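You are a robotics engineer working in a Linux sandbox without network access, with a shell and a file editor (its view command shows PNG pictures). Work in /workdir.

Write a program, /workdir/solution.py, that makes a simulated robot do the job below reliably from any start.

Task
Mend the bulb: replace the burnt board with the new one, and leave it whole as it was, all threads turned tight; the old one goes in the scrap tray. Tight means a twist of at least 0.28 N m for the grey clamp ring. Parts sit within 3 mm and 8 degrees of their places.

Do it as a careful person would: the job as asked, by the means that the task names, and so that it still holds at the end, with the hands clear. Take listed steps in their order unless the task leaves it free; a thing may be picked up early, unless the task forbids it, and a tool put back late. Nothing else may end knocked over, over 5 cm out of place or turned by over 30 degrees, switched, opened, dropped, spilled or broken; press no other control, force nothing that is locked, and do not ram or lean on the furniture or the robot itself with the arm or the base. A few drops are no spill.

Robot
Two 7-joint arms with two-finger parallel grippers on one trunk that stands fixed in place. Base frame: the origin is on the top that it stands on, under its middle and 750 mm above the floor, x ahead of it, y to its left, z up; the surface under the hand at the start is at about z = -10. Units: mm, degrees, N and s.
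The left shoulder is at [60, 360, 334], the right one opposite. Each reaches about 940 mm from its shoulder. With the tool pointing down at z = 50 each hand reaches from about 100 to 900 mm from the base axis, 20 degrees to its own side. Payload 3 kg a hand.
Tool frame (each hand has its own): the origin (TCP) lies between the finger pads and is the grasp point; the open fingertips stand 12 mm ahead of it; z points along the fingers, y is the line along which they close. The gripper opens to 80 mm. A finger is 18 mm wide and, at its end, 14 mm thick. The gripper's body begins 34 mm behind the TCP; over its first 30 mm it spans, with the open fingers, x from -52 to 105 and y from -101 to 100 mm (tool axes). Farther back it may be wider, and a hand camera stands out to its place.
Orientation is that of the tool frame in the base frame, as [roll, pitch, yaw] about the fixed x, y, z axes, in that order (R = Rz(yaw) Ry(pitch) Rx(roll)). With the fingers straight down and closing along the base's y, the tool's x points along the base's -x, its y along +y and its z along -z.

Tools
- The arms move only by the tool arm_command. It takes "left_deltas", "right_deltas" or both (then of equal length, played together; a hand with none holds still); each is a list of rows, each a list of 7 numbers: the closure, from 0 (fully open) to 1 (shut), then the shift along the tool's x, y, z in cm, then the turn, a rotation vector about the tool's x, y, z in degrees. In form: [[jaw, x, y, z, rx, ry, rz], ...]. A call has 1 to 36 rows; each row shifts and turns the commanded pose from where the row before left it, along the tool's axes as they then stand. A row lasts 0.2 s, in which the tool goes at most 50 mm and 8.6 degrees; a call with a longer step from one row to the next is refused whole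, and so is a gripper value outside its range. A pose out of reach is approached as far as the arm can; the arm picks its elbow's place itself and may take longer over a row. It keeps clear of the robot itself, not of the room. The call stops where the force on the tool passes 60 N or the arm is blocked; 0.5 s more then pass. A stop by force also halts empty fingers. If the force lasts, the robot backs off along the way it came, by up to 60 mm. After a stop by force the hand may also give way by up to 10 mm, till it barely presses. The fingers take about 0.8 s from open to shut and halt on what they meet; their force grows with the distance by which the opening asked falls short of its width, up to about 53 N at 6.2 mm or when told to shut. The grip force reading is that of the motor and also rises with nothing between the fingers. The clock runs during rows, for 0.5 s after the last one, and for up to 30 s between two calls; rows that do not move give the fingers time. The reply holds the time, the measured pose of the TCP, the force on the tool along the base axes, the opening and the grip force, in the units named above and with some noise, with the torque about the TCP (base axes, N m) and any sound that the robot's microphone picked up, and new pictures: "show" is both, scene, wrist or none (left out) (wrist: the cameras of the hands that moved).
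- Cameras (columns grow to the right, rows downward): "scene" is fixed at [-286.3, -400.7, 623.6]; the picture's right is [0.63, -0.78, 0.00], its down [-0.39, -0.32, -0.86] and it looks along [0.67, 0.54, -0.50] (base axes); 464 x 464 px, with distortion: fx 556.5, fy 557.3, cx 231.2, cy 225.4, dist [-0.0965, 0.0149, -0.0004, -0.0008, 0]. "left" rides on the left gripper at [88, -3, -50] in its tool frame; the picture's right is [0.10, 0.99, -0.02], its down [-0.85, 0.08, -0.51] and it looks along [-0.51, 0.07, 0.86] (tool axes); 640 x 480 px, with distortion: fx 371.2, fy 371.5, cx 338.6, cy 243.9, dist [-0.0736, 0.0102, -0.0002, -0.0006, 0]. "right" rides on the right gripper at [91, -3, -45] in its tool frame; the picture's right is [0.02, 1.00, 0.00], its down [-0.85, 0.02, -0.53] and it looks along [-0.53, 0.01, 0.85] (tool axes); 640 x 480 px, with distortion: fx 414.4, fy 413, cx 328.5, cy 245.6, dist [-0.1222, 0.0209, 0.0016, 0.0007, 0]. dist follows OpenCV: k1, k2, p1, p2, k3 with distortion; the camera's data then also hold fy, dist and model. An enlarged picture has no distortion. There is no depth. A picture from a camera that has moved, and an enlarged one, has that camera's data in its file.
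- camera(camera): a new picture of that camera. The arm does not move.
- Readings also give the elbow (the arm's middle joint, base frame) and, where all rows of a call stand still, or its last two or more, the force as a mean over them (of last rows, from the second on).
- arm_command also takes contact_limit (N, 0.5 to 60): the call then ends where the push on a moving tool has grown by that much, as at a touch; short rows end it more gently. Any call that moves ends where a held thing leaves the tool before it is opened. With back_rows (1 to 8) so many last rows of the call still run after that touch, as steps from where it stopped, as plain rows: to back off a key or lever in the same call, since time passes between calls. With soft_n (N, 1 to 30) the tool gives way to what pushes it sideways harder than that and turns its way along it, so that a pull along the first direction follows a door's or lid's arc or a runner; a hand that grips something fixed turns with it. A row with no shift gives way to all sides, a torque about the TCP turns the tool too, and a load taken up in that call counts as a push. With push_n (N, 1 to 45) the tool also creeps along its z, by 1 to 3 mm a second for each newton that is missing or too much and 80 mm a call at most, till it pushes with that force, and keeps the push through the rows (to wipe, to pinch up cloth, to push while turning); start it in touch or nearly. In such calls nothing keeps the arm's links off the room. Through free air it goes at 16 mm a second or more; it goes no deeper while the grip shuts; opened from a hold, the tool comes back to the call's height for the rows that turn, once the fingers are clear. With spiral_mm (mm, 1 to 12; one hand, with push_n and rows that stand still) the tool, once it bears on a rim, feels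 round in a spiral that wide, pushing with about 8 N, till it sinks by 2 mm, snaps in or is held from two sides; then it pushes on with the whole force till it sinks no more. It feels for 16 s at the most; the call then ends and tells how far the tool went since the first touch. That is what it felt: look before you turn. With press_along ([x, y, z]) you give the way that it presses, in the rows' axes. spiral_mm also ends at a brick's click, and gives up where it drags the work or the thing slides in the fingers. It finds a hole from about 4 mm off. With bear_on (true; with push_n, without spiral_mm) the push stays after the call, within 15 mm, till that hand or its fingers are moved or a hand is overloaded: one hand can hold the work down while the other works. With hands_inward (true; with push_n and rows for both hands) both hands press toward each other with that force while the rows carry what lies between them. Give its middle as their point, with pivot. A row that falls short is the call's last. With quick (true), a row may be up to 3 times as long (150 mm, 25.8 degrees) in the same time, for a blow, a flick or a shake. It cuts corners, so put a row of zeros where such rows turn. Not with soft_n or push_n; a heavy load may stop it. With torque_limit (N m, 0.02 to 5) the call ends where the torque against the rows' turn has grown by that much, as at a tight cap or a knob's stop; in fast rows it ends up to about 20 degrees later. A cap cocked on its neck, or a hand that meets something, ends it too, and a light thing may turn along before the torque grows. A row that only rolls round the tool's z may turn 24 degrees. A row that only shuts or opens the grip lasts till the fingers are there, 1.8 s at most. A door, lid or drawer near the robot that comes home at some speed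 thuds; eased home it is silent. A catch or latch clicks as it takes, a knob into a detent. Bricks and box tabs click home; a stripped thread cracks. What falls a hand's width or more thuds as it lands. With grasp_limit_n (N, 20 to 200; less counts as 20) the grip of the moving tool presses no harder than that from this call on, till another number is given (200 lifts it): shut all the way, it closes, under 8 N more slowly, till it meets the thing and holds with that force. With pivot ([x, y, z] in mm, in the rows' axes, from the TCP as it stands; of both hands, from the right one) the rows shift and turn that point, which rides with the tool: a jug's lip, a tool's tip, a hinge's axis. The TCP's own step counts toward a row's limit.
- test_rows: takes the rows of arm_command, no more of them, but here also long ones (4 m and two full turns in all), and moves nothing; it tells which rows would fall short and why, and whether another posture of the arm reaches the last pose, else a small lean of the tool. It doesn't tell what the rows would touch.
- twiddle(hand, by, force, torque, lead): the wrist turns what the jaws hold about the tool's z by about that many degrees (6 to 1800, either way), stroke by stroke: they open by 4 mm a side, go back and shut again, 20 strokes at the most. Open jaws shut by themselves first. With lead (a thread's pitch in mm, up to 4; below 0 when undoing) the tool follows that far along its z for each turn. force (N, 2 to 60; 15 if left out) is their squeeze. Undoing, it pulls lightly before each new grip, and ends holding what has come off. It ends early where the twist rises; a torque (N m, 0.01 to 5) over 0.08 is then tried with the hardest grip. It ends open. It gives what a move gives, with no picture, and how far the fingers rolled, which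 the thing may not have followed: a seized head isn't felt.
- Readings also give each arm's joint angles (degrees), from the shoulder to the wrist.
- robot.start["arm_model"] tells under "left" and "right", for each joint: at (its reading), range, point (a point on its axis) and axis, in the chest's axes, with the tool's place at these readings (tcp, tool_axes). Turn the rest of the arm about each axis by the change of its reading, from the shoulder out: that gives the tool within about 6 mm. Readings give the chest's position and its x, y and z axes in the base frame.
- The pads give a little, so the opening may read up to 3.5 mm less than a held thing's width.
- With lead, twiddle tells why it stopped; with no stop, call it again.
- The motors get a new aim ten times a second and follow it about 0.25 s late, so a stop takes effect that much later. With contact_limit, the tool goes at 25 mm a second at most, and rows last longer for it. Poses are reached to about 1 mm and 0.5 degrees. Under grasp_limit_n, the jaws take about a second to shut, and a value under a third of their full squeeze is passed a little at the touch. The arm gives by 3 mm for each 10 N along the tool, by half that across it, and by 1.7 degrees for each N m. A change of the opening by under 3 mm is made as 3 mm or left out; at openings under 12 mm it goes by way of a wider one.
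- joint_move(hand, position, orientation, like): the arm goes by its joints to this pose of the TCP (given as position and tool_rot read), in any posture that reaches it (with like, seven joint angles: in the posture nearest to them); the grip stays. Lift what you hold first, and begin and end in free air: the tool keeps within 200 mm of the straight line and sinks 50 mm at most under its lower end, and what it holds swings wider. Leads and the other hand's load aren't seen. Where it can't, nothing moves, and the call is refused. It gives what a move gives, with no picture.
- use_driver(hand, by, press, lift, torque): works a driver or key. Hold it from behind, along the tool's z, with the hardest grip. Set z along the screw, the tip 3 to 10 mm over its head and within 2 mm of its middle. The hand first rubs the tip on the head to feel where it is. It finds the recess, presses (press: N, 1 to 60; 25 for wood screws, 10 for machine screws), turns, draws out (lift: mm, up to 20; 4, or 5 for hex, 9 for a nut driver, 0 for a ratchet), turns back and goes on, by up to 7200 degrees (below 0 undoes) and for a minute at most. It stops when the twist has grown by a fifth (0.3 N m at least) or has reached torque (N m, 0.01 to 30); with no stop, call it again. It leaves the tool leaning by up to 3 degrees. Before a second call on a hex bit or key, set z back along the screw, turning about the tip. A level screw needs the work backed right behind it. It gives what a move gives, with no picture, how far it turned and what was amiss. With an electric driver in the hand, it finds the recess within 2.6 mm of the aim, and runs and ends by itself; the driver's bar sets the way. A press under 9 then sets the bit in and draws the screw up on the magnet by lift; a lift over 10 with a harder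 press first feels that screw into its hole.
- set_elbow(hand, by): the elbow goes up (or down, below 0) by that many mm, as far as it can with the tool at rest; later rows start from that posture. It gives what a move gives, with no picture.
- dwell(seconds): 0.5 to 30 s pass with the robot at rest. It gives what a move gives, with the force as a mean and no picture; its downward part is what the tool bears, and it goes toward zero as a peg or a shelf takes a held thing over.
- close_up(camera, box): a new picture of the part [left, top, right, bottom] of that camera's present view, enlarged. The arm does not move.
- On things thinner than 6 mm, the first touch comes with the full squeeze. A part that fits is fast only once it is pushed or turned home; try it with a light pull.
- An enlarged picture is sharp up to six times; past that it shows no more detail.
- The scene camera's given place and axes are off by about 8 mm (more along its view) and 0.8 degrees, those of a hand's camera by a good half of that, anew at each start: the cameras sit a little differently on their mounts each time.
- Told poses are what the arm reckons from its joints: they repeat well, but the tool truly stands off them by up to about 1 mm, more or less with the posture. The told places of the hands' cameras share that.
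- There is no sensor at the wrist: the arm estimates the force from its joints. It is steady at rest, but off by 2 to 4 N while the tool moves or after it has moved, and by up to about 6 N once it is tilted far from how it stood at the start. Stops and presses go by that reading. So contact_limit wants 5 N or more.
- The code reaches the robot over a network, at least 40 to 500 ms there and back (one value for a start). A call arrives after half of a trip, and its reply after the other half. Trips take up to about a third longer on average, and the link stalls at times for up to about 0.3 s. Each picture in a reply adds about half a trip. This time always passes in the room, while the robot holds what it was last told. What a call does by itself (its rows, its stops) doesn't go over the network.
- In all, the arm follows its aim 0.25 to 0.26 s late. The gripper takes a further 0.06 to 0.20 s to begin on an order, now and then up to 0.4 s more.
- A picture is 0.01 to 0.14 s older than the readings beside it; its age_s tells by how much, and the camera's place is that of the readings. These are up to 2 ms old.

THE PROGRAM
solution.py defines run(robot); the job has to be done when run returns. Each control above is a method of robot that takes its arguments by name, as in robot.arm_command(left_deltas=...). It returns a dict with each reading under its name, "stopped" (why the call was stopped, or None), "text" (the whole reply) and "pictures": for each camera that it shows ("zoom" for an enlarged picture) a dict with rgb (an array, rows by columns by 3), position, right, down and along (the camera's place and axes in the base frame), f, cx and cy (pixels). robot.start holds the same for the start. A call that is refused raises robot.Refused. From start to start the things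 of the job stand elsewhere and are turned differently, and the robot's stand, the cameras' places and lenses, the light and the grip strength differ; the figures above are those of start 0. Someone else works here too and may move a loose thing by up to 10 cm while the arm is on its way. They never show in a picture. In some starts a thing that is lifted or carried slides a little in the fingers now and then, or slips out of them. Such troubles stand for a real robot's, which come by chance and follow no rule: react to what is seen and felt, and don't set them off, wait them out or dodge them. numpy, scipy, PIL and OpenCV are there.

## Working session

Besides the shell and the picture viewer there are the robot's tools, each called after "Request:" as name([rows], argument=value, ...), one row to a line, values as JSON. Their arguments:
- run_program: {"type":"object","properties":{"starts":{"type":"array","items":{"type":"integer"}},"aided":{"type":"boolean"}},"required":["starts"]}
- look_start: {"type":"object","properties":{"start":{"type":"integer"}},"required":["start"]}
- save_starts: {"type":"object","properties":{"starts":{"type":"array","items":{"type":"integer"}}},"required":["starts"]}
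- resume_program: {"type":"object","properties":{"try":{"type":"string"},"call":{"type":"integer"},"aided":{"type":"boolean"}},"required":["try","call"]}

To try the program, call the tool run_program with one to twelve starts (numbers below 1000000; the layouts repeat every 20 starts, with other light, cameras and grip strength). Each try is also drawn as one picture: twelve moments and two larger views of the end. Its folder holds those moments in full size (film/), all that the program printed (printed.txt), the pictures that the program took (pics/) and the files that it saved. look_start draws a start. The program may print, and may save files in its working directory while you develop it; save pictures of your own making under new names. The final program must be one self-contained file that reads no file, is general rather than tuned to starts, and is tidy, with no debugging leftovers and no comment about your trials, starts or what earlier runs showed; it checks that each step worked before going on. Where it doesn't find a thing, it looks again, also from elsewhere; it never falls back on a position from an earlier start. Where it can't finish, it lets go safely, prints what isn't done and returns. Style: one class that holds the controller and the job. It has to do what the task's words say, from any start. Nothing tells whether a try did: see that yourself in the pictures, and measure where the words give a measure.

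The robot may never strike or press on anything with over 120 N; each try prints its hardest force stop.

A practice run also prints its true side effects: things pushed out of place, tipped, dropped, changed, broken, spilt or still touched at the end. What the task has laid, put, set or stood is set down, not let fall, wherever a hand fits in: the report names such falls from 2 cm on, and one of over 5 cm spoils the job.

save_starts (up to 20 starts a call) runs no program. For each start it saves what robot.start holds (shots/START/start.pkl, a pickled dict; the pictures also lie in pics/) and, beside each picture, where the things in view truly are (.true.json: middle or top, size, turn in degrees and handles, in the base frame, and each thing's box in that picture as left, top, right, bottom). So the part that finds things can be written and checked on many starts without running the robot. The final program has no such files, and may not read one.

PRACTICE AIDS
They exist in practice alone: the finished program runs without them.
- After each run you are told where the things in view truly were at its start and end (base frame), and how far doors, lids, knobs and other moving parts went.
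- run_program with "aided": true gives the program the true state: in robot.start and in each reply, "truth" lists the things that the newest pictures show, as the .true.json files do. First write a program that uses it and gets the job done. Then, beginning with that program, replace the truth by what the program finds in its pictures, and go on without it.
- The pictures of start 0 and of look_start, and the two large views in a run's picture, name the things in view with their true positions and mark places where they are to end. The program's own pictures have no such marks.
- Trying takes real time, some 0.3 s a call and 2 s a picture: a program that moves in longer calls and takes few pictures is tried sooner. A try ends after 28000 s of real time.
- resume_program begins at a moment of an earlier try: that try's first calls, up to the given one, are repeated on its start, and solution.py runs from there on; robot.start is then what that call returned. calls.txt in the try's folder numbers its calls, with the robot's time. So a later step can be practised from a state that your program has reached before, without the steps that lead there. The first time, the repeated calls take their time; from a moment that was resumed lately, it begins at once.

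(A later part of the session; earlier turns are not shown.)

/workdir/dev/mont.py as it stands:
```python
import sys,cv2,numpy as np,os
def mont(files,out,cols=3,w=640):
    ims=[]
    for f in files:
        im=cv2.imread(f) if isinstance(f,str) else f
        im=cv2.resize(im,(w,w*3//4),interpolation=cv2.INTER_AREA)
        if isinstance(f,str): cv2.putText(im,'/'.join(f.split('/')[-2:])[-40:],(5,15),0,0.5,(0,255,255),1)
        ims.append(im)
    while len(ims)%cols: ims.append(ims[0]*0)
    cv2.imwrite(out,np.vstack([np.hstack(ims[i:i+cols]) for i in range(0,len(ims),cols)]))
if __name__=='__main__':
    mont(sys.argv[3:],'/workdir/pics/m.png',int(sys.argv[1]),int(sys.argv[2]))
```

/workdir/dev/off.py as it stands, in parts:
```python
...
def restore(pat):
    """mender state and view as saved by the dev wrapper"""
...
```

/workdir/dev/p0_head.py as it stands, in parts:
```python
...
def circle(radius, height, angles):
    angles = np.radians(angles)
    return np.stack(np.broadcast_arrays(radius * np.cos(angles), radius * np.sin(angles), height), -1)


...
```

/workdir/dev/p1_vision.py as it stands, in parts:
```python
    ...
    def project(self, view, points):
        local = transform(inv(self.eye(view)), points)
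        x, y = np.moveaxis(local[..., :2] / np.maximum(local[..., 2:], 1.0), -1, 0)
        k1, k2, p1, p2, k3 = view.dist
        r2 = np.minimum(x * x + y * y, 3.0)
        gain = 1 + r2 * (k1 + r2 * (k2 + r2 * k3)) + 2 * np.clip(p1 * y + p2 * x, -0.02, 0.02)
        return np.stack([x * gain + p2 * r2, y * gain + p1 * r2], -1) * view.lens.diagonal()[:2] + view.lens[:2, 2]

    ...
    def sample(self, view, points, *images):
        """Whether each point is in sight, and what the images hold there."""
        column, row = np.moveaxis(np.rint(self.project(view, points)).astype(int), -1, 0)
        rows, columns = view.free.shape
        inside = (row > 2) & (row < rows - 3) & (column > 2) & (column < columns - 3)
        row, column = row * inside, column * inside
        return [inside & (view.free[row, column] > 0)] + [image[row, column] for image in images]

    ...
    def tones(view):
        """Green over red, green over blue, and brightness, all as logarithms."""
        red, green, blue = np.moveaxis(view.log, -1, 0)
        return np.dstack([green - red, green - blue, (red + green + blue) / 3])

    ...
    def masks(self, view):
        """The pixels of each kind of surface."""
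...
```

```bash
cd /workdir/dev; cat wrap.py; cat off.py; cat mk.sh; cat ed.py; cat lg.sh; cat util.py; ls /workdir; ls /workdir/tries 2>/dev/null | tail -20
```

```text
# ---- development wrapper
import pickle as _pk, time as _tm, contextlib as _cl, traceback as _tb, sys as _sys
np.set_printoptions(precision=1, suppress=True, linewidth=200)
class _Spy:
    def __init__(s, robot): s.r=robot; s.start=robot.start; s.Refused=robot.Refused; s.T={}; s.n=0; s.m=None; s.upd(robot.start)
    def upd(s, r):
        for t in r.get('truth') or []:
            if 'centre' in t: s.T[t['name']]=t
    def __getattr__(s, name):
        def call(**kw):
            try: r=getattr(s.r,name)(**kw)
            except s.Refused as x: s.n+=1; print('REFUSED',name,x); raise
            s.n+=1; s.upd(r); h=s.m.hand
            if name=='arm_command':
                known=('clock','left_','right_','chest','pictures','right joints','left joints')
                print(f"   #{s.n} t{r['clock']} n{len(kw[h+'_deltas'])}",r[h+'_position'],r[h+'_tool_rot'],'F',r[h+'_contact_force'],'Mz',r[h+'_moment'][2],'w',r[h+'_grip_width'],r[h+'_grip_force'],'q',[int(a) for a in r[h+'_joint angles']],*[k[:7]+str(v) for k,v in kw.items() if 'delt' not in k],*[t[:170] for t in r['text'].split('\n') if not t.startswith(known)])
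            elif name in('set_elbow','joint_move'): print(f'   #{s.n}',name,kw.get('by'),s.m.reply[kw['hand']+'_elbow'],'->',r[kw['hand']+'_elbow'],r[kw['hand']+'_position'],r[kw['hand']+'_grip_width'],r[kw['hand']+'_grip_force'],'q',[int(a) for a in r[kw['hand']+'_joint angles']],r['clock']-s.m.reply['clock'],r['stopped'])
            elif name=='test_rows' and 'every row' not in r['text']: print(f'   #{s.n} test',r['text'][:200].replace('\n',' '))
            return r
        return call
def _pl(P): return None if P is None else f'{P[:3,3]} ax{np.degrees(P[:3,2])} yaw{heading(P[:3,0]):.1f}'
class Dev(BulbMender):
    k=0
    def true(s,part):
        for k,t in s.robot.T.items():
            if part.name in k: return f"TRUE {t['centre'][:2]} {t['foot_top_z']} tilt{t['tilt']} yaw{t['yaw']}"
        return ''
    def make_view(s,p,pose,width):
        s.k+=1; f=_sys._getframe(2); tag=f.f_code.co_name
        if tag=='look_around': tag=f.f_back.f_code.co_name
        q=dict(p,truth=dict(s.robot.T),pose=pose,width=width,call=s.robot.n,state={k:getattr(s,k) for k in('mount','table','size','bulb','seat','tray','tray_half','plate','white','table_tone','in_hand')},held=s.held and s.held.name,places={x.name:x.place for x in(s.dome,s.ring,s.old,s.new) if x})
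        _pk.dump(q,open(f"{s.k:03d}_{tag}{'' if 'dist' in p else '_z'}.pkl",'wb')); return BulbMender.make_view(s,p,pose,width)
    def attempt(s,step):
        print('STEP',step.__name__,'call',s.robot.n); r=BulbMender.attempt(s,step)
        if step.__name__ in('survey','measure_ring','measure_pins') and r: print('BULB',_pl(s.bulb),'size %.3f table %.1f'%(s.size,s.table),'seat',_pl(s.seat),'mount',s.mount[:3,3],s.true(s.dome) if step.__name__=='survey' else '')
        return r
    def confirm(s,part):
        b=part.place; r=BulbMender.confirm(s,part); print('CONFIRM',s.k,part.name,_pl(part.place),'was',b[:3,3],'sup %.2f'%s.sup,s.true(part)); return r
    def fit(s,*a,**k):
        r=BulbMender.fit(s,*a,**k); s.sup=max(r[2],s.sup if getattr(s,'supk',0)==s.k else 0); s.supk=s.k; return r
    def inspect_held(s):
        b=s.in_hand; r=BulbMender.inspect_held(s); print('HELD',s.k,s.held.name,r,_pl(s.in_hand),'was',_pl(b),'world',_pl(hand_frame(s.measured())@s.in_hand),'sup %.2f'%s.sup,s.true(s.held)); return r
    def recognise(s,part,views,c):
        r=BulbMender.recognise(s,part,views,c); print('RECOGNISE',s.k,part.name,c,_pl(r[0]),'q %.2f'%r[1],s.true(part)); return r
    def approach(s,poses,merits,lift=0):
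        t=_tm.time(); n=np.isfinite(merits).sum()
        try: p=BulbMender.approach(s,poses,merits,lift)
        except RuntimeError: print('APPROACH failed',n,'of',len(poses),_sys._getframe(1).f_code.co_name); raise
        print('APPROACH',_sys._getframe(1).f_code.co_name,p,f'{n}/{len(poses)} clear %.0f slack %.0f'%(s.clearance(s.aim[None],s.width())[0],s.slack(p[None])[0])); return p
    def search_route(s,ends,margin):
        t=_tm.process_time(); r=BulbMender.search_route(s,ends,margin); print('SEARCH',ends[0],ends[1],margin,r and len(r),'%.1fs'%(_tm.process_time()-t)); return r
    def lower(s,pose):
        r=BulbMender.lower(s,pose); print('LOWER %.1f'%r); return r
    def tighten_ring(s,*a):
        r=BulbMender.tighten_ring(s,*a); print('TWIST %.2f'%r); return r
def run(robot):
    t=_tm.time()
    with open('log.txt','w',buffering=1) as f, _cl.redirect_stdout(f):
        spy=_Spy(robot); spy.m=Dev(spy)
        try: spy.m.mend()
        except Exception: print('CRASH',_tb.format_exc()[-900:].replace('\n','|'))
    L=[l[:900 if l.startswith('CRASH') else 110].strip() for l in open('log.txt') if l.startswith(('Mishap','Not done','The bulb','CRASH','While'))]
    L=[l[:50] if l.startswith('Not') else 'OK' if l.startswith('The bulb') else l.replace('Mishap: ','') for l in L]; L=[l+(' x%d'%L.count(l))*(L.count(l)>1) for l in dict.fromkeys(L)]
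    print(' / '.join(L[:5]+L[5:][-1:]),'real %d s'%(_tm.time()-t))
from util import *
import time
def build(files=('p0_head.py','p1_vision.py','p2_find.py','p3_move.py','p4_job.py')):
    ns={}; exec(compile(''.join(open('/workdir/dev/'+f).read() for f in files if os.path.exists('/workdir/dev/'+f)),'sol','exec'),ns); return ns
NS=build(); globals().update({k:v for k,v in NS.items() if not k.startswith('__')})
def pose6(p):
    if len(p['pose'])==6: return p['pose']
    r,pi,y=Rotation.from_matrix(p['pose'][1]).as_euler('xyz',degrees=True); return np.r_[p['pose'][0],y-180,-pi,r-180]
def setup(run,n=11,fresh=False):
    m=BulbMender.__new__(BulbMender); m.mount=np.eye(4); ps=load(run+'/*')
    mk=lambda p:m.make_view(p,pose6(p),p['width'])
    vs=[mk(p) for p in ps if not p['name'].endswith('_z')][:n]; m.learn_colours(vs); f=f'/workdir/runs/{run}/cal.pk'
    if os.path.exists(f) and not fresh: m.mount,m.table=pickle.load(open(f,'rb'))[:2]
    else: m.table=-8.; m.calibrate(vs); m.find_bulb(vs); pickle.dump((m.mount,m.table),open(f,'wb'))
    vs=[mk(p) for p in ps]
    for v,p in zip(vs,ps): v.name=p['name']; v.truth=p.get('truth'); v.tag=p['name'].split('/')[1].split('_',1)[1]
    return m,vs
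def tr(v,key): return [t for k,t in v.truth.items() if key in k][0]
def draw(m,v,tubes,place,crop=True,w=480):
    f=m.edges(v,np.array(tubes,float),place,0.5); im=v.rgb[:,:,::-1].copy()
    if not len(f): return im
    u=m.project(v,f[:,:3]); c=(u.max(0)+u.min(0))/2; r=max(np.ptp(u,axis=0)*[1,4/3])*0.6; s=w/2/r
    im=cv2.warpAffine(im,np.array([[s,0,w/2-s*c[0]],[0,s,w*3/8-s*c[1]]]),(w,w*3//4))
    for q,d in zip((u-c)*s+[w/2,w*3/8],f[:,6]): cv2.circle(im,tuple(np.rint(q*4).astype(int)),5,(0,255,0) if abs(d)<.6 else (0,0,255),-1,cv2.LINE_AA,2)
    return im
RUNS=sorted((r.split('/')[-1] for r in glob.glob('/workdir/runs/01[678]*')),key=lambda r:r[-2:])
def parts(m):
    m.dome=m.make_part('dome',DOME,'white',28,58); m.ring=m.make_part('ring',RING,'grey',17,50); m.new=m.make_part('new board',BOARD,'new',22,11.5); m.old=m.make_part('burnt',BOARD,'burnt',22,11.5)
def restore(pat):
    """mender state and view as saved by the dev wrapper"""
    out=[]
    for p in load(pat):
        m=BulbMender.__new__(BulbMender); m.__dict__.update(p['state']); m.held=None
        if m.bulb is not None:
            parts(m)
            for x,k in ((m.dome,'dome'),(m.ring,'clamp ring'),(m.old,'burnt board'),(m.new,'new board')):
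                x.place=p['places'].get(k); x.name=k
                if p['held']==k: m.held=x
        v=m.make_view(p,p['pose'],p['width']); v.name=p['name']; v.truth=p['truth']; v.p=p; out.append((m,v))
    return out
#!/bin/sh
cd /workdir/dev; cat p0_head.py p1_vision.py p2_find.py p3_move.py p4_job.py "$@" > ../solution.py; python3 -m py_compile ../solution.py && wc -l ../solution.py
class Ed:
    def __init__(s,f): s.f='/workdir/dev/'+f; s.s=open(s.f).read()
    def __enter__(s): return s
    def __exit__(s,t,*a):
        if t is None: open(s.f,'w').write(s.s)
    def rep(s,a,b):
        assert s.s.count(a)==1,(s.s.count(a),a); s.s=s.s.replace(a,b)
    def between(s,a,b,new):
        i=s.s.index(a); j=s.s.index(b,i); s.s=s.s[:i]+new+s.s[j:]
    def method(s,name,new):
        import re
        i=s.s.index(f'    def {name}('); m=re.search(r'\n(    def |    @|    # ---|\ndef )',s.s[i+5:]); j=i+5+m.start()+1 if m else len(s.s)
        s.s=s.s[:i]+(new.strip('\n')+'\n\n' if new else '')+s.s[j:]
#!/bin/sh
# lg.sh run from to : call log between call numbers
awk -v a=$2 -v b=$3 '/^   #/{n=substr($1,2)+0} n>=a && n<=b' /workdir/runs/$1/log.txt | sed -e 's/ q \[[^]]*\]//' -e 's/, / /g' -e 's/^   //' -e 's/(right hand): the force on the tool changed.*asked/TOUCH/' | cut -c1-${4:-170}
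import pickle,glob,numpy as np,cv2,sys,os
sys.path.insert(0,'/workdir/dev')
from mont import mont
np.set_printoptions(precision=2,suppress=True,linewidth=200)
def load(pat):
    o=[]
    for f in sorted(glob.glob('/workdir/runs/'+pat+'.pkl')):
        p=pickle.load(open(f,'rb')); p['name']='/'.join(f.split('/')[-2:])[:-4]; o.append(p)
    return o
def show(ps,cols=5,w=384):
    ims=[]
    for p in ps:
        im=cv2.resize(np.ascontiguousarray(p['rgb'][:,:,::-1]),(w,w*3//4),interpolation=cv2.INTER_AREA); cv2.putText(im,p.get('name',''),(3,12),0,0.42,(0,255,255),1); ims.append(im)
    mont(ims,'/workdir/pics/m.png',cols,w)
if __name__=='__main__':
    show(sum([load(a) for a in sys.argv[3:]],[]),int(sys.argv[1]),int(sys.argv[2]))
__pycache__
dev
pics
runs
shots
solution.py
start0
```

```bash
cd /workdir/dev; ls /workdir/runs | tail -30; ls /workdir/runs/025_start13 | head -80 | tr '\n' ' '; python3 util.py 4 400 '025_start13/03[2-9]*' '025_start13/04[0-7]*'
```

```text
018_start35
018_start36
018_start37
018_start38
018_start39
019_start2
020_start0
020_start1
020_start3
020_start4
021_start1
022_start0
022_start1
022_start10
022_start5
022_start6
022_start7
022_start8
022_start9
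023_start10
024_start6
025_start11
025_start12
025_start13
025_start14
025_start15
025_start16
025_start17
025_start18
025_start19
001_sweep.pkl 002_sweep.pkl 003_sweep.pkl 004_sweep.pkl 005_sweep.pkl 006_sweep.pkl 007_sweep.pkl 008_sweep.pkl 009_sweep.pkl 010_sweep.pkl 011_sweep.pkl 012_survey.pkl 013_survey.pkl 014_survey.pkl 015_confirm_z.pkl 016_confirm_z.pkl 017_measure_ring_z.pkl 018_measure_ring_z.pkl 019_confirm_z.pkl 020_confirm_z.pkl 021_over_tray.pkl 022_confirm_z.pkl 023_over_tray.pkl 024_measure_pins_z.pkl 025_measure_pins_z.pkl 026_measure_pins_z.pkl 027_fit_new_board.pkl 028_confirm_z.pkl 029_confirm_z.pkl 030_inspect_held_z.pkl 031_confirm_z.pkl 032_confirm_z.pkl 033_find.pkl 034_find.pkl 035_find.pkl 036_find.pkl 037_find.pkl 038_find.pkl 039_find.pkl 040_find.pkl 041_find.pkl 042_sweep.pkl 043_sweep.pkl 044_sweep.pkl 045_sweep.pkl 046_sweep.pkl 047_sweep.pkl 048_sweep.pkl 049_sweep.pkl 050_sweep.pkl 051_sweep.pkl 052_sweep.pkl 053_find.pkl 054_find.pkl 055_find.pkl 056_find.pkl 057_find.pkl 058_find.pkl 059_find.pkl 060_find.pkl 061_find.pkl 062_find.pkl 063_find.pkl 064_find.pkl 065_find.pkl 066_find.pkl 067_find.pkl 068_find.pkl 069_find.pkl 070_find.pkl 071_find.pkl 072_find.pkl 073_find.pkl 074_sweep.pkl 075_sweep.pkl 076_sweep.pkl 077_sweep.pkl 078_sweep.pkl 079_sweep.pkl 080_sweep.pkl 
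```

View /workdir/pics/m.png

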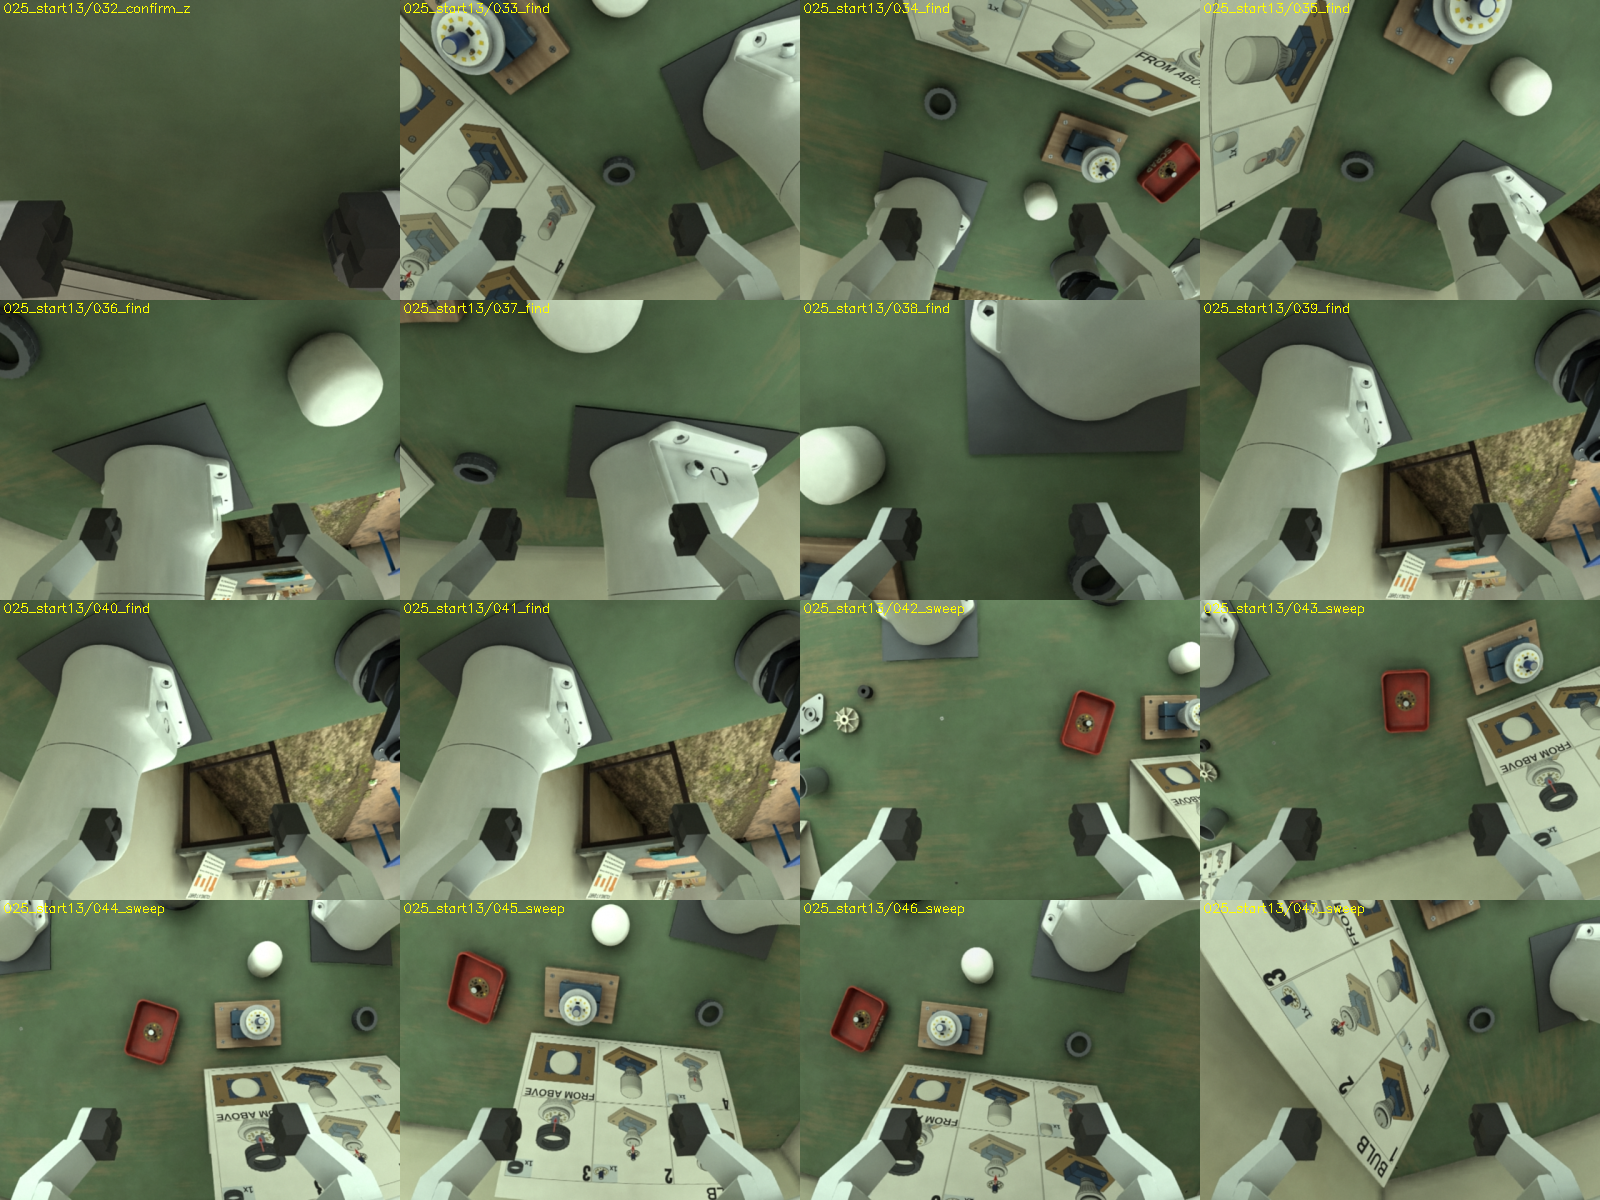

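```bash
cd /workdir/dev; cat > t1.py <<'E'
from off import *
R=restore('025_start13/03[3-5]*'); m=R[0][0]; vs=[v for _,v in R]
ims=[]
for v in vs:
    im=v.rgb[:,:,::-1].copy(); k=m.masks(v)['grey']; im[k]=(im[k]*0.4+np.array([255,0,255])*0.6).astype(np.uint8); ims.append(im)
    u=m.project(v,np.array([272,374,5.])).astype(int)
    c=lambda a:cv2.resize(a[u[1]-45:u[1]+45,u[0]-60:u[0]+60],(640,480),interpolation=cv2.INTER_NEAREST)
    ims.append(c(im)); ims.append(c(v.rgb[:,:,::-1]*2))
    t=cv2.blur(m.tones(v),(3,3))-m.white
    pts=circle(21,m.table+16,np.arange(0,360,30))+[272,374,0]
    print(m.sample(v,pts,t)[1].mean(0), m.table_tone)
mont(ims,'/workdir/pics/m.png',3,480)
E
python3 t1.py
```

```text
[ 0.04 -0.08  4.34] [0.15 0.17 4.51]
[ 0.03 -0.09  4.4 ] [0.15 0.17 4.51]
[ 0.04 -0.08  4.41] [0.15 0.17 4.51]
```

View /workdir/pics/m.png

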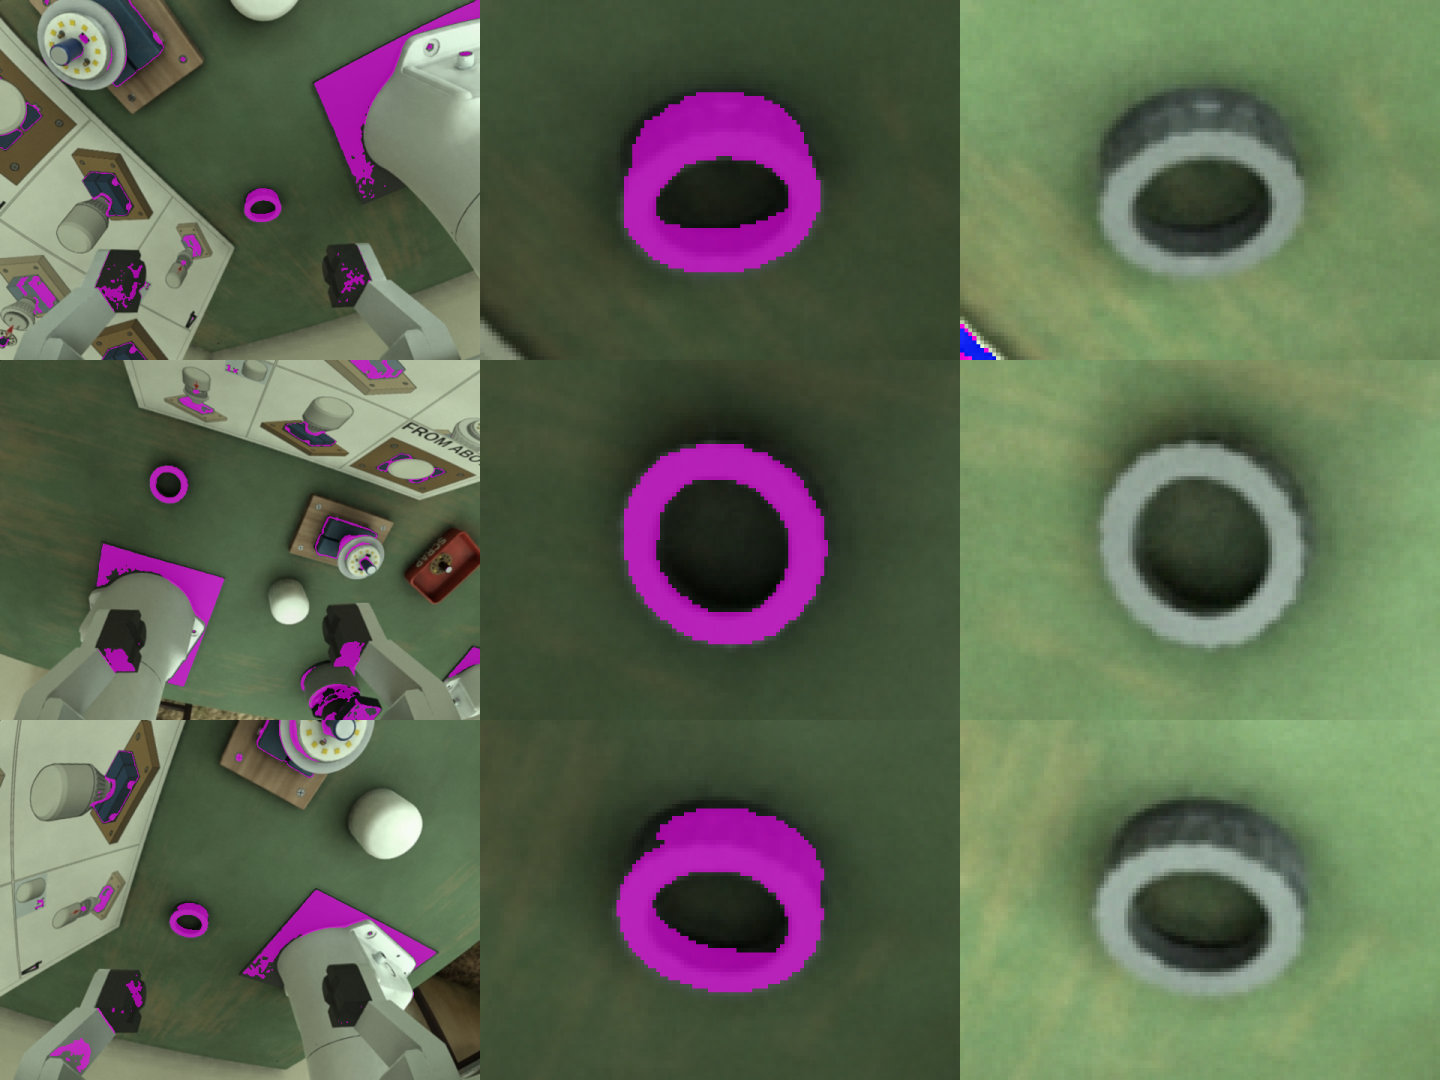

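```bash
cd /workdir/dev; grep -h RECOGNISE ../runs/02[0-5]*/log.txt | cut -c1-220 | awk 'NR<=60' ; grep -c RECOGNISE ../runs/02[0-5]*/log.txt
```

```text
RECOGNISE 37 clamp ring [180.  145.   44.6] [179.6 140.8  49. ] ax[-0.2  1.  57.3] yaw0.0 q 0.79 TRUE [180.0, 141.0] [47.0, 67.0] tilt2 yaw-175.0
RECOGNISE 47 dome [180.  140.   44.6] [179.5 139.4   0.4] ax[-0.1 -0.1 57.3] yaw0.0 q 0.89 TRUE [180.0, 139.0] [-1.0, 50.0] tilt0 yaw-64.0
RECOGNISE 35 new board [315.   80.    1.6] [316.5  83.4  -3.6] ax[-0.5  0.  57.3] yaw0.0 q 0.95 TRUE [317.0, 83.0] [-4.0, 18.0] tilt0 yaw121.0
RECOGNISE 38 clamp ring [140.  280.   12.5] [137.4 281.3  12.2] ax[-23.1  28.8  43.8] yaw8.7 q 0.24 TRUE [272.0, 374.0] [-2.0, 14.0] tilt0 yaw72.0
RECOGNISE 41 clamp ring [-35.  270.   32.5] [-32.8 269.7  28.7] ax[ -0.4 -54.7 -17.2] yaw-0.4 q 0.44 TRUE [272.0, 374.0] [-2.0, 14.0] tilt0 yaw72.0
RECOGNISE 55 clamp ring [140.  420.    2.5] [147.1 397.7  17.2] ax[ 51.6  -0.  -24.9] yaw179.5 q 0.19 TRUE [272.0, 374.0] [-2.0, 14.0] tilt0 yaw72.0
RECOGNISE 58 clamp ring [140.  290.    2.5] [126.8 296.7  17. ] ax[ 22.  -25.5 -46.3] yaw57.9 q 0.19 TRUE [272.0, 374.0] [-2.0, 14.0] tilt0 yaw72.0
RECOGNISE 61 clamp ring [140.  320.    2.5] [141.6 289.4  15.5] ax[-31.   26.8  40. ] yaw9.2 q 0.24 TRUE [272.0, 374.0] [-2.0, 14.0] tilt0 yaw72.0
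RECOGNISE 64 clamp ring [100.  280.    2.5] [138.7 280.6  13.3] ax[-24.4  27.1  44.2] yaw9.4 q 0.23 TRUE [272.0, 374.0] [-2.0, 14.0] tilt0 yaw72.0
RECOGNISE 70 clamp ring [140.  280.   12.5] [128.4 290.1  29.4] ax[ 25.3 -26.8 -43.9] yaw77.6 q 0.26 TRUE [272.0, 374.0] [-2.0, 14.0] tilt0 yaw72.0
RECOGNISE 73 clamp ring [140.  315.    2.5] [128.9 293.6  26.8] ax[ 23.3 -29.5 -43.2] yaw75.6 q 0.30 TRUE [272.0, 374.0] [-2.0, 14.0] tilt0 yaw72.0
RECOGNISE 87 clamp ring [140.  290.    2.5] [148.1 307.8   4.2] ax[-27.3  20.3  46.1] yaw5.0 q 0.25 TRUE [272.0, 374.0] [-2.0, 14.0] tilt0 yaw72.0
RECOGNISE 90 clamp ring [140.  320.    2.5] [137.7 297.5   7. ] ax[-31.6  26.4  39.9] yaw9.5 q 0.24 TRUE [272.0, 374.0] [-2.0, 14.0] tilt0 yaw72.0
RECOGNISE 93 clamp ring [100.  280.    2.5] [140.2 282.1  14.1] ax[-28.6  22.   44.5] yaw5.6 q 0.22 TRUE [272.0, 374.0] [-2.0, 14.0] tilt0 yaw72.0
RECOGNISE 96 clamp ring [140.  420.    2.5] [165.4 393.7   9.5] ax[-45.2   0.4  35.2] yaw0.2 q 0.19 TRUE [272.0, 374.0] [-2.0, 14.0] tilt0 yaw72.0
RECOGNISE 102 clamp ring [140.  280.   12.5] [127.8 296.   19.8] ax[ 27.  -22.9 -45.1] yaw113.3 q 0.27 TRUE [272.0, 374.0] [-2.0, 14.0] tilt0 yaw72.0
RECOGNISE 105 clamp ring [140.  315.    2.5] [129.6 293.4  24.2] ax[ 25.7 -25.5 -44.4] yaw112.9 q 0.20 TRUE [272.0, 374.0] [-2.0, 14.0] tilt0 yaw72.0
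RECOGNISE 119 clamp ring [140.  320.    2.5] [122.1 302.4  15.5] ax[ 30.9 -26.7 -40.2] yaw109.8 q 0.27 TRUE [272.0, 374.0] [-2.0, 14.0] tilt0 yaw72.0
RECOGNISE 122 clamp ring [140.  290.    2.5] [129.5 297.4  18.7] ax[ 23.1 -24.6 -46.3] yaw58.6 q 0.20 TRUE [272.0, 374.0] [-2.0, 14.0] tilt0 yaw72.0
RECOGNISE 125 clamp ring [100.  280.    2.5] [139.5 280.8  13.6] ax[-24.1  27.2  44.2] yaw9.2 q 0.23 TRUE [272.0, 374.0] [-2.0, 14.0] tilt0 yaw72.0
RECOGNISE 128 clamp ring [140.  420.    2.5] [167.2 394.5  11.8] ax[-45.9   0.1  34.4] yaw0.1 q 0.20 TRUE [272.0, 374.0] [-2.0, 14.0] tilt0 yaw72.0
RECOGNISE 134 clamp ring [140.  315.    2.5] [132.3 294.   25.7] ax[ 26.1 -25.5 -44.2] yaw112.7 q 0.22 TRUE [272.0, 374.0] [-2.0, 14.0] tilt0 yaw72.0
RECOGNISE 137 clamp ring [100.  280.    2.5] [138.6 280.1  13.3] ax[-23.4  27.6  44.4] yaw8.8 q 0.24 TRUE [272.0, 374.0] [-2.0, 14.0] tilt0 yaw72.0
RECOGNISE 151 clamp ring [140.  325.    2.5] [129.  307.3  18.1] ax[ 31.8 -26.5 -39.6] yaw77.5 q 0.25 TRUE [272.0, 374.0] [-2.0, 14.0] tilt0 yaw72.0
RECOGNISE 154 clamp ring [140.  290.    2.5] [124.1 297.3  15.9] ax[ 26.4 -22.7 -45.5] yaw113.4 q 0.27 TRUE [272.0, 374.0] [-2.0, 14.0] tilt0 yaw72.0
RECOGNISE 157 clamp ring [100.  280.    2.5] [138.7 280.6  13.5] ax[-24.2  27.1  44.3] yaw9.3 q 0.23 TRUE [272.0, 374.0] [-2.0, 14.0] tilt0 yaw72.0
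RECOGNISE 160 clamp ring [140.  420.    2.5] [150.  391.3  22. ] ax[ 51.6  -0.1 -24.9] yaw179.2 q 0.20 TRUE [272.0, 374.0] [-2.0, 14.0] tilt0 yaw72.0
RECOGNISE 166 clamp ring [140.  280.   12.5] [125.6 283.5   3.7] ax[-22.8  25.7  45.8] yaw8.2 q 0.26 TRUE [272.0, 374.0] [-2.0, 14.0] tilt0 yaw72.0
RECOGNISE 169 clamp ring [ 95.  275.    2.5] [129.2 279.1   8.9] ax[-23.1  27.9  44.4] yaw8.6 q 0.26 TRUE [272.0, 374.0] [-2.0, 14.0] tilt0 yaw72.0
RECOGNISE 183 clamp ring [140.  325.    2.5] [143.  280.3  17.1] ax[-28.5  23.7  43.7] yaw5.6 q 0.26 TRUE [272.0, 374.0] [-2.0, 14.0] tilt0 yaw72.0
RECOGNISE 186 clamp ring [140.  290.    2.5] [126.8 286.7  22.3] ax[ 26.1 -21.9 -46.1] yaw113.7 q 0.28 TRUE [272.0, 374.0] [-2.0, 14.0] tilt0 yaw72.0
RECOGNISE 189 clamp ring [100.  280.    2.5] [137.3 282.3  11.7] ax[-29.9  20.8  44.2] yaw6.1 q 0.23 TRUE [272.0, 374.0] [-2.0, 14.0] tilt0 yaw72.0
RECOGNISE 192 clamp ring [140.  420.    2.5] [149.  388.9  20.3] ax[ 51.6  -0.1 -25. ] yaw179.3 q 0.19 TRUE [272.0, 374.0] [-2.0, 14.0] tilt0 yaw72.0
RECOGNISE 198 clamp ring [140.  280.   12.5] [139.3 289.8   8. ] ax[-26.3  23.7  45.1] yaw9.9 q 0.20 TRUE [272.0, 374.0] [-2.0, 14.0] tilt0 yaw72.0
RECOGNISE 201 clamp ring [145.  385.    2.5] [156.8 340.6   2.9] ax[-35.2  13.9  43. ] yaw8.2 q 0.24 TRUE [272.0, 374.0] [-2.0, 14.0] tilt0 yaw72.0
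RECOGNISE 215 clamp ring [140.  320.    2.5] [137.7 280.1  13.7] ax[-28.7  23.9  43.5] yaw5.9 q 0.28 TRUE [272.0, 374.0] [-2.0, 14.0] tilt0 yaw72.0
RECOGNISE 218 clamp ring [140.  290.    2.5] [123.  296.   15.9] ax[ 26.6 -22.6 -45.4] yaw113.4 q 0.22 TRUE [272.0, 374.0] [-2.0, 14.0] tilt0 yaw72.0
RECOGNISE 221 clamp ring [100.  280.    2.5] [139.1 280.6  13.5] ax[-24.1  27.   44.4] yaw9.2 q 0.26 TRUE [272.0, 374.0] [-2.0, 14.0] tilt0 yaw72.0
RECOGNISE 224 clamp ring [140.  420.    2.5] [149.2 392.6  20.8] ax[ 51.7  -0.1 -24.6] yaw179.5 q 0.21 TRUE [272.0, 374.0] [-2.0, 14.0] tilt0 yaw72.0
RECOGNISE 25 clamp ring [ 95.  280.   -3.6] [121.  288.6  19.2] ax[ 22.2 -26.2 -45.9] yaw57.6 q 0.32 TRUE [234.0, 158.0] [73.0, 89.0] tilt0 yaw-93.0
RECOGNISE 28 clamp ring [233.3 158.2  89.5] [233.5 158.   72.5] ax[-0.6 -0.  57.3] yaw0.0 q 0.65 TRUE [234.0, 158.0] [73.0, 89.0] tilt0 yaw-93.0
RECOGNISE 35 clamp ring [100.  275.    6.4] [124.  287.1  21.9] ax[ 21.9 -27.4 -45.3] yaw57.0 q 0.36 TRUE [234.0, 158.0] [73.0, 89.0] tilt0 yaw-90.0
RECOGNISE 38 clamp ring [233.3 158.2  89.5] [233.5 158.   72.4] ax[-0.5 -0.5 57.3] yaw-0.0 q 0.71 TRUE [234.0, 158.0] [73.0, 89.0] tilt0 yaw-90.0
RECOGNISE 45 clamp ring [ 95.  285.   -3.6] [118.9 291.   16.7] ax[ 21.4 -27.4 -45.5] yaw56.9 q 0.40 TRUE [234.0, 158.0] [73.0, 89.0] tilt0 yaw-88.0
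RECOGNISE 48 clamp ring [233.3 158.2  89.5] [233.5 158.2  72.3] ax[-0.4 -0.4 57.3] yaw-0.0 q 0.65 TRUE [234.0, 158.0] [73.0, 89.0] tilt0 yaw-88.0
RECOGNISE 55 clamp ring [135.  285.   -3.6] [126.8 296.4  15.8] ax[ 20.3 -24.  -47.9] yaw58.2 q 0.24 TRUE [234.0, 158.0] [73.0, 89.0] tilt0 yaw-85.0
RECOGNISE 58 clamp ring [233.3 158.2  89.5] [233.3 158.1  72.4] ax[-0.7 -0.2 57.3] yaw-0.0 q 0.71 TRUE [234.0, 158.0] [73.0, 89.0] tilt0 yaw-85.0
RECOGNISE 65 clamp ring [135.  280.   -3.6] [125.3 313.    9. ] ax[ 28.2 -18.8 -46.2] yaw114.1 q 0.27 TRUE [234.0, 159.0] [73.0, 89.0] tilt0 yaw-91.0
RECOGNISE 68 clamp ring [233.3 158.2  89.5] [233.5 158.2  72.1] ax[-0.4 -0.3 57.3] yaw-0.0 q 0.70 TRUE [234.0, 159.0] [73.0, 89.0] tilt0 yaw-91.0
RECOGNISE 38 clamp ring [140.  285.   15.4] [138.  288.8  10.9] ax[-28.6  28.8  40.4] yaw13.3 q 0.18 TRUE [215.0, 293.0] [-9.0, 8.0] tilt0 yaw-95.0
RECOGNISE 41 clamp ring [220.  290.   15.4] [214.7 292.6 -10. ] ax[-0.  -0.2 57.3] yaw0.4 q 0.66 TRUE [215.0, 293.0] [-9.0, 8.0] tilt0 yaw-95.0
RECOGNISE 35 new board [245.  100.  110.6] [243.8 129.8 103.5] ax[-31.9 -33.3 -34. ] yaw-71.5 q 0.32 TRUE [333.0, -158.0] [-5.0, 16.0] tilt0 yaw1.0
RECOGNISE 38 new board [360.   10.   10.6] [408.9  13.6  20.2] ax[ -6.  -40.2 -40.4] yaw-30.8 q 0.21 TRUE [333.0, -158.0] [-5.0, 16.0] tilt0 yaw1.0
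RECOGNISE 52 new board [ 330.  -160.     0.6] [ 332.2 -158.    -4. ] ax[ 0.9  0.2 57.3] yaw-0.0 q 0.87 TRUE [333.0, -158.0] [-5.0, 16.0] tilt0 yaw1.0
RECOGNISE 35 new board [175.  -35.   -2.2] [174.  -36.2  -6.7] ax[-0.1 -0.5 57.3] yaw-0.0 q 0.93 TRUE [174.0, -37.0] [-8.0, 13.0] tilt0 yaw-177.0
../runs/020_start0/log.txt:0
../runs/020_start1/log.txt:0
../runs/020_start3/log.txt:0
../runs/020_start4/log.txt:0
../runs/022_start0/log.txt:0
../runs/022_start1/log.txt:0
../runs/022_start10/log.txt:2
../runs/022_start5/log.txt:0
../runs/022_start6/log.txt:0
../runs/022_start7/log.txt:0
../runs/022_start8/log.txt:1
../runs/022_start9/log.txt:0
../runs/025_start11/log.txt:0
../runs/025_start12/log.txt:0
../runs/025_start13/log.txt:36
../runs/025_start14/log.txt:10
../runs/025_start15/log.txt:2
../runs/025_start16/log.txt:3
../runs/025_start17/log.txt:0
../runs/025_start18/log.txt:1
../runs/025_start19/log.txt:0
```

```bash
cd /workdir/dev; grep -n -E "STEP|APPROACH|Mishap|While" ../runs/025_start14/log.txt | head -24 | cut -c1-170; ./lg.sh 025_start14 125 140
```

```text
1:STEP survey call 0
19:APPROACH look_around [238.1 131.2 206.4 100.    0.    0. ] 153/400 clear 79 slack 120
21:APPROACH look_around [259.7 166.8 206.4 200.    0.    0. ] 153/400 clear 64 slack 29
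23:APPROACH look_around [206.8 158.7 206.4   0.    0.    0. ] 153/400 clear 59 slack 16
25:STEP remove_dome call 47
28:APPROACH pick_up [233.6 158.1  95.6  20.    0.    0. ] 358/931 clear 57 slack 39
37:APPROACH park [280. 300.  17.  30.   0.   0.] 384/5780 clear 28 slack 48
45:STEP measure_ring call 65
47:APPROACH look_around [234.5 158.1 153.5  40.    0.    0. ] 161/400 clear 79 slack 59
49:APPROACH look_around [233.4 158.9 153.5 140.    0.    0. ] 161/400 clear 80 slack 92
51:STEP remove_ring call 71
54:APPROACH reach_for_ring [233.3 158.2  84.3  20.    0.    0. ] 22/49 clear 58 slack 38
82:APPROACH failed 0 of 5678 park
83:Mishap: the hand finds no free way
84:APPROACH failed 0 of 5678 park
85:While letting go: the hand finds no free way
93:APPROACH look_around [287.4  62.3 172.4 120.  -15.    0. ] 131/400 clear 47 slack 96
95:APPROACH look_around [180.9 115.8 195.8  40.    0.    0. ] 131/400 clear 36 slack 54
98:APPROACH look_around [318.4 228.4 172.4 220.  -15.    0. ] 131/400 clear 24 slack 4
100:APPROACH look_around [125.2 226.7 106.1 120.  -15.    0. ] 15/400 clear 28 slack 121
102:APPROACH look_around [200.2 278.8 143.6 180.  -15.    0. ] 15/400 clear 22 slack 53
104:APPROACH look_around [141.6 240.3 106.1 140.  -15.    0. ] 15/400 clear 25 slack 98
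107:APPROACH look_around [238.9 153.2 177.7 140.    0.    0. ] 158/400 clear 83 slack 91
109:APPROACH look_around [227.5 153.5 177.7  40.    0.    0. ] 158/400 clear 73 slack 58
#126 t201.6 n9 [140.8 240.2 106.5] [179.9 14.9 -40.1] F [0.8 0.2 -0.3] Mz -0.23 w 80.0 0.0
APPROACH look_around [141.6 240.3 106.1 140.  -15.    0. ] 15/400 clear 25 slack 98
RECOGNISE 25 clamp ring [ 95.  280.   -3.6] [121.  288.6  19.2] ax[ 22.2 -26.2 -45.9] yaw57.6 q 0.32 TRUE [234.0 158.0] [73.0 89.0] tilt0 yaw-93.0
#129 t205.9 n9 [239.1 153.0 177.5] [-179.7 -0.1 -40.1] F [-0.6 0.6 -1.4] Mz 0.07 w 80.0 0.1
APPROACH look_around [238.9 153.2 177.7 140.    0.    0. ] 158/400 clear 83 slack 91
#132 t210.4 n16 [227.7 153.1 177.8] [180.0 0.3 -140.3] F [0.7 0.2 -0.6] Mz -0.05 w 80.0 0.0
APPROACH look_around [227.5 153.5 177.7  40.    0.    0. ] 158/400 clear 73 slack 58
#135 t217.3 n28 [256.3 177.5 172.3] [180.0 15.0 40.0] F [0.9 -0.2 -0.2] Mz 0.01 w 80.0 0.1
APPROACH look_around [256.5 177.3 172.8 220.  -15.    0. ] 158/400 clear 63 slack 7
RECOGNISE 28 clamp ring [233.3 158.2  89.5] [233.5 158.   72.5] ax[-0.6 -0.  57.3] yaw0.0 q 0.65 TRUE [234.0 158.0] [73.0 89.0] tilt0 yaw-93.0
#137 t220.3 n1 [256.3 177.5 172.4] [180.0 15.0 40.0] F [1.0 -0.2 -0.2] Mz -0.02 w 71.9 0.1 grasp_l200
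#139 t227.4 n31 [233.6 158.4 122.0] [-180.0 -0.2 -159.9] F [-0.3 -0.1 -0.4] Mz -0.01 w 71.9 0.1
APPROACH reach_for_ring [233.3 158.2  87.2  20.    0.    0. ] 22/49 clear 61 slack 38
#140 t229.7 n8 [233.0 158.6 87.1] [-180.0 -0.2 -159.9] F [1.1 -1.0 0.8] Mz -0.01 w 71.9 0.0 contact9
```

```bash
cd /workdir/dev; sed -n '45,92p' ../runs/025_start14/log.txt | sed -e 's/ q \[[^]]*\]//' | cut -c1-190
```

```text
STEP measure_ring call 65
   #67 t97.3 n10 [234.7, 157.2, 153.4] [179.9, 0.1, -139.8] F [0.8, 1.2, -1.0] Mz -0.02 w 75.0 0.0
APPROACH look_around [234.5 158.1 153.5  40.    0.    0. ] 161/400 clear 79 slack 59
   #70 t101.8 n16 [233.6, 159.2, 153.6] [-179.9, -0.2, -40.2] F [1.0, -0.4, -1.1] Mz 0.05 w 75.0 0.0
APPROACH look_around [233.4 158.9 153.5 140.    0.    0. ] 161/400 clear 80 slack 92
BULB [233.3 158.2  69.5] ax[ 0.   0.  57.3] yaw0.0 size 0.952 table -8.6 seat None mount [ 3.4 -3.4 16.8] 
STEP remove_ring call 71
   #72 t103.6 n1 [233.6, 159.2, 153.6] [-179.9, -0.2, -39.7] F [0.9, -0.3, -1.2] Mz 0.06 w 72.2 0.0 grasp_l200
   #74 t108.3 n19 [233.1, 157.8, 118.9] [179.9, -0.1, -160.0] F [0.9, -0.2, -0.6] Mz 0.05 w 72.2 0.0
APPROACH reach_for_ring [233.3 158.2  84.3  20.    0.    0. ] 22/49 clear 58 slack 38
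   #75 t110.6 n8 [233.5, 158.4, 84.4] [179.9, -0.1, -159.9] F [1.4, -1.5, 1.5] Mz 0.1 w 72.2 0.1 contact9
   #77 t111.7 n1 [233.5, 158.5, 84.5] [179.9, -0.1, -159.9] F [1.3, -1.5, 1.7] Mz 0.09 w 72.2 0.1
   #78 t113.5 n1 [233.6, 158.3, 84.5] [179.9, -0.1, -159.9] F [1.4, -1.3, 1.6] Mz 0.06 w 47.7 37.7 grasp_l200
   #79 t116.0 n9 [233.3, 158.3, 84.9] [179.9, -0.2, -39.8] F [1.7, 3.1, -7.6] Mz -0.09 w 47.7 37.9
   #80 t117.6 n1 [233.3, 158.3, 84.8] [179.9, -0.2, -39.9] F [1.0, -0.2, 0.3] Mz -0.07 w 61.7 0.1 grasp_l200
   #81 t120.1 n9 [233.6, 158.5, 84.8] [179.9, 0.0, -159.9] F [1.1, -0.5, -1.6] Mz 0.1 w 61.7 0.0
   #82 t121.9 n1 [233.7, 158.3, 84.6] [179.9, 0.0, -159.8] F [1.1, -0.5, -1.2] Mz 0.06 w 47.1 38.2 grasp_l200
   #83 t124.4 n9 [232.8, 158.4, 84.9] [179.8, -0.1, -39.8] F [2.3, 2.8, -8.9] Mz -0.01 w 47.1 37.6
   #84 t125.9 n1 [232.8, 158.5, 84.9] [179.9, -0.1, -39.8] F [1.3, -1.0, -1.0] Mz -0.02 w 61.1 0.1 grasp_l200
   #85 t128.5 n9 [233.8, 158.2, 84.9] [179.8, -0.1, -159.9] F [0.4, -0.7, -1.1] Mz -0.04 w 61.1 0.0
   #86 t130.3 n1 [233.8, 158.2, 84.8] [179.8, -0.1, -159.8] F [0.2, -0.6, -1.1] Mz -0.06 w 47.1 37.5 grasp_l200
   #87 t132.8 n9 [232.8, 158.4, 85.5] [179.8, -0.1, -39.6] F [2.6, 3.6, -6.9] Mz 0.02 w 47.1 37.9
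   #88 t134.5 n1 [232.8, 158.5, 85.4] [179.9, -0.1, -39.7] F [1.3, 0.0, -1.1] Mz -0.01 w 61.1 0.0 grasp_l200
   #89 t137.1 n9 [233.4, 158.2, 86.3] [179.8, -0.3, -159.9] F [1.0, -0.5, -0.9] Mz -0.01 w 61.1 0.1
   #90 t138.9 n1 [233.4, 158.0, 86.3] [179.9, -0.3, -159.9] F [1.4, -0.1, -0.6] Mz -0.01 w 47.7 37.9 grasp_l200
   #91 t141.4 n9 [232.9, 158.1, 86.7] [179.8, -0.2, -39.8] F [1.9, 3.0, -8.2] Mz -0.14 w 47.7 38.0
   #92 t143.0 n1 [232.9, 158.1, 86.7] [179.8, -0.2, -39.9] F [1.0, -0.1, -0.6] Mz -0.12 w 61.7 0.0 grasp_l200
   #93 t145.5 n9 [233.8, 158.2, 87.0] [179.7, 0.2, -159.8] F [1.4, -0.5, -0.2] Mz 0.01 w 61.7 0.1
   #94 t147.3 n1 [233.8, 158.3, 86.9] [179.8, 0.2, -159.7] F [1.4, 0.1, 0.0] Mz 0.0 w 47.1 37.8 grasp_l200
   #95 t149.8 n9 [232.9, 158.3, 87.3] [179.9, 0.0, -39.8] F [1.2, 5.0, -12.2] Mz 0.05 w 47.1 37.6
   #96 t151.6 n1 [233.0, 158.4, 87.3] [179.9, 0.0, -39.8] F [1.6, -0.5, -1.4] Mz 0.04 w 61.1 0.2 grasp_l200
   #97 t154.1 n9 [233.4, 158.4, 87.0] [-179.8, -0.1, -159.8] F [0.2, 0.2, -0.6] Mz -0.1 w 61.1 0.2
   #98 t155.9 n1 [233.5, 158.1, 86.6] [-179.7, -0.1, -159.6] F [0.5, 0.2, -0.7] Mz -0.07 w 47.1 37.2 grasp_l200
   #99 t158.4 n9 [233.5, 158.5, 90.9] [-179.8, 0.2, -40.1] F [1.2, -0.8, -2.5] Mz 0.02 w 47.1 38.2
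   #100 t161.0 n9 [233.2, 158.8, 107.7] [-179.8, 0.2, -40.1] F [0.5, -0.2, -1.9] Mz -0.01 w 47.1 37.7
   #101 t162.5 n4 [233.5, 157.8, 133.3] [-179.8, 0.2, -40.1] F [-0.1, -0.4, -2.1] Mz -0.02 w 47.1 37.9
   #102 set_elbow 12.822707346238644 [196.9, -225.0, 598.1] -> [171.9, -216.0, 605.0] [233.5, 158.4, 133.9] 47.1 38.2 1.4000000000000057 None
APPROACH failed 0 of 5678 park
Mishap: the hand finds no free way
APPROACH failed 0 of 5678 park
While letting go: the hand finds no free way
   #103 t167.5 n35 [233.2, 158.3, 86.9] [-179.8, 0.2, -40.0] F [0.1, -0.9, 1.7] Mz 0.07 w 47.1 37.3 contact7 stopped in row 14 (right hand): the force on the tool changed by as much as was a
   #104 t168.8 n1 [233.2, 158.3, 86.8] [-179.8, 0.2, -40.1] F [0.3, -1.3, 1.0] Mz 0.05 w 67.0 0.1 grasp_l200
   #105 t170.4 n4 [233.3, 158.2, 116.5] [-179.8, 0.2, -40.1] F [0.5, 0.5, -2.1] Mz -0.06 w 67.0 0.0
CONFIRM 19 clamp ring None was [233.2 158.3  -9.1] sup 0.34 TRUE [234.0, 158.0] [73.0, 89.0] tilt0 yaw-93.0
   #107 t171.9 n1 [233.2, 158.2, 116.3] [-179.8, 0.2, -40.1] F [0.6, 0.4, -2.1] Mz -0.05 w 80.0 0.0 grasp_l200
   #108 t173.8 n6 [233.4, 158.3, 162.2] [-179.8, 0.2, -40.1] F [0.5, -0.7, -2.7] Mz -0.08 w 80.0 0.1
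   #110 t176.4 n8 [287.6, 62.1, 172.4] [-180.0, 15.0, -59.9] F [0.8, 0.5, -1.7] Mz -0.02 w 80.0 0.0
```

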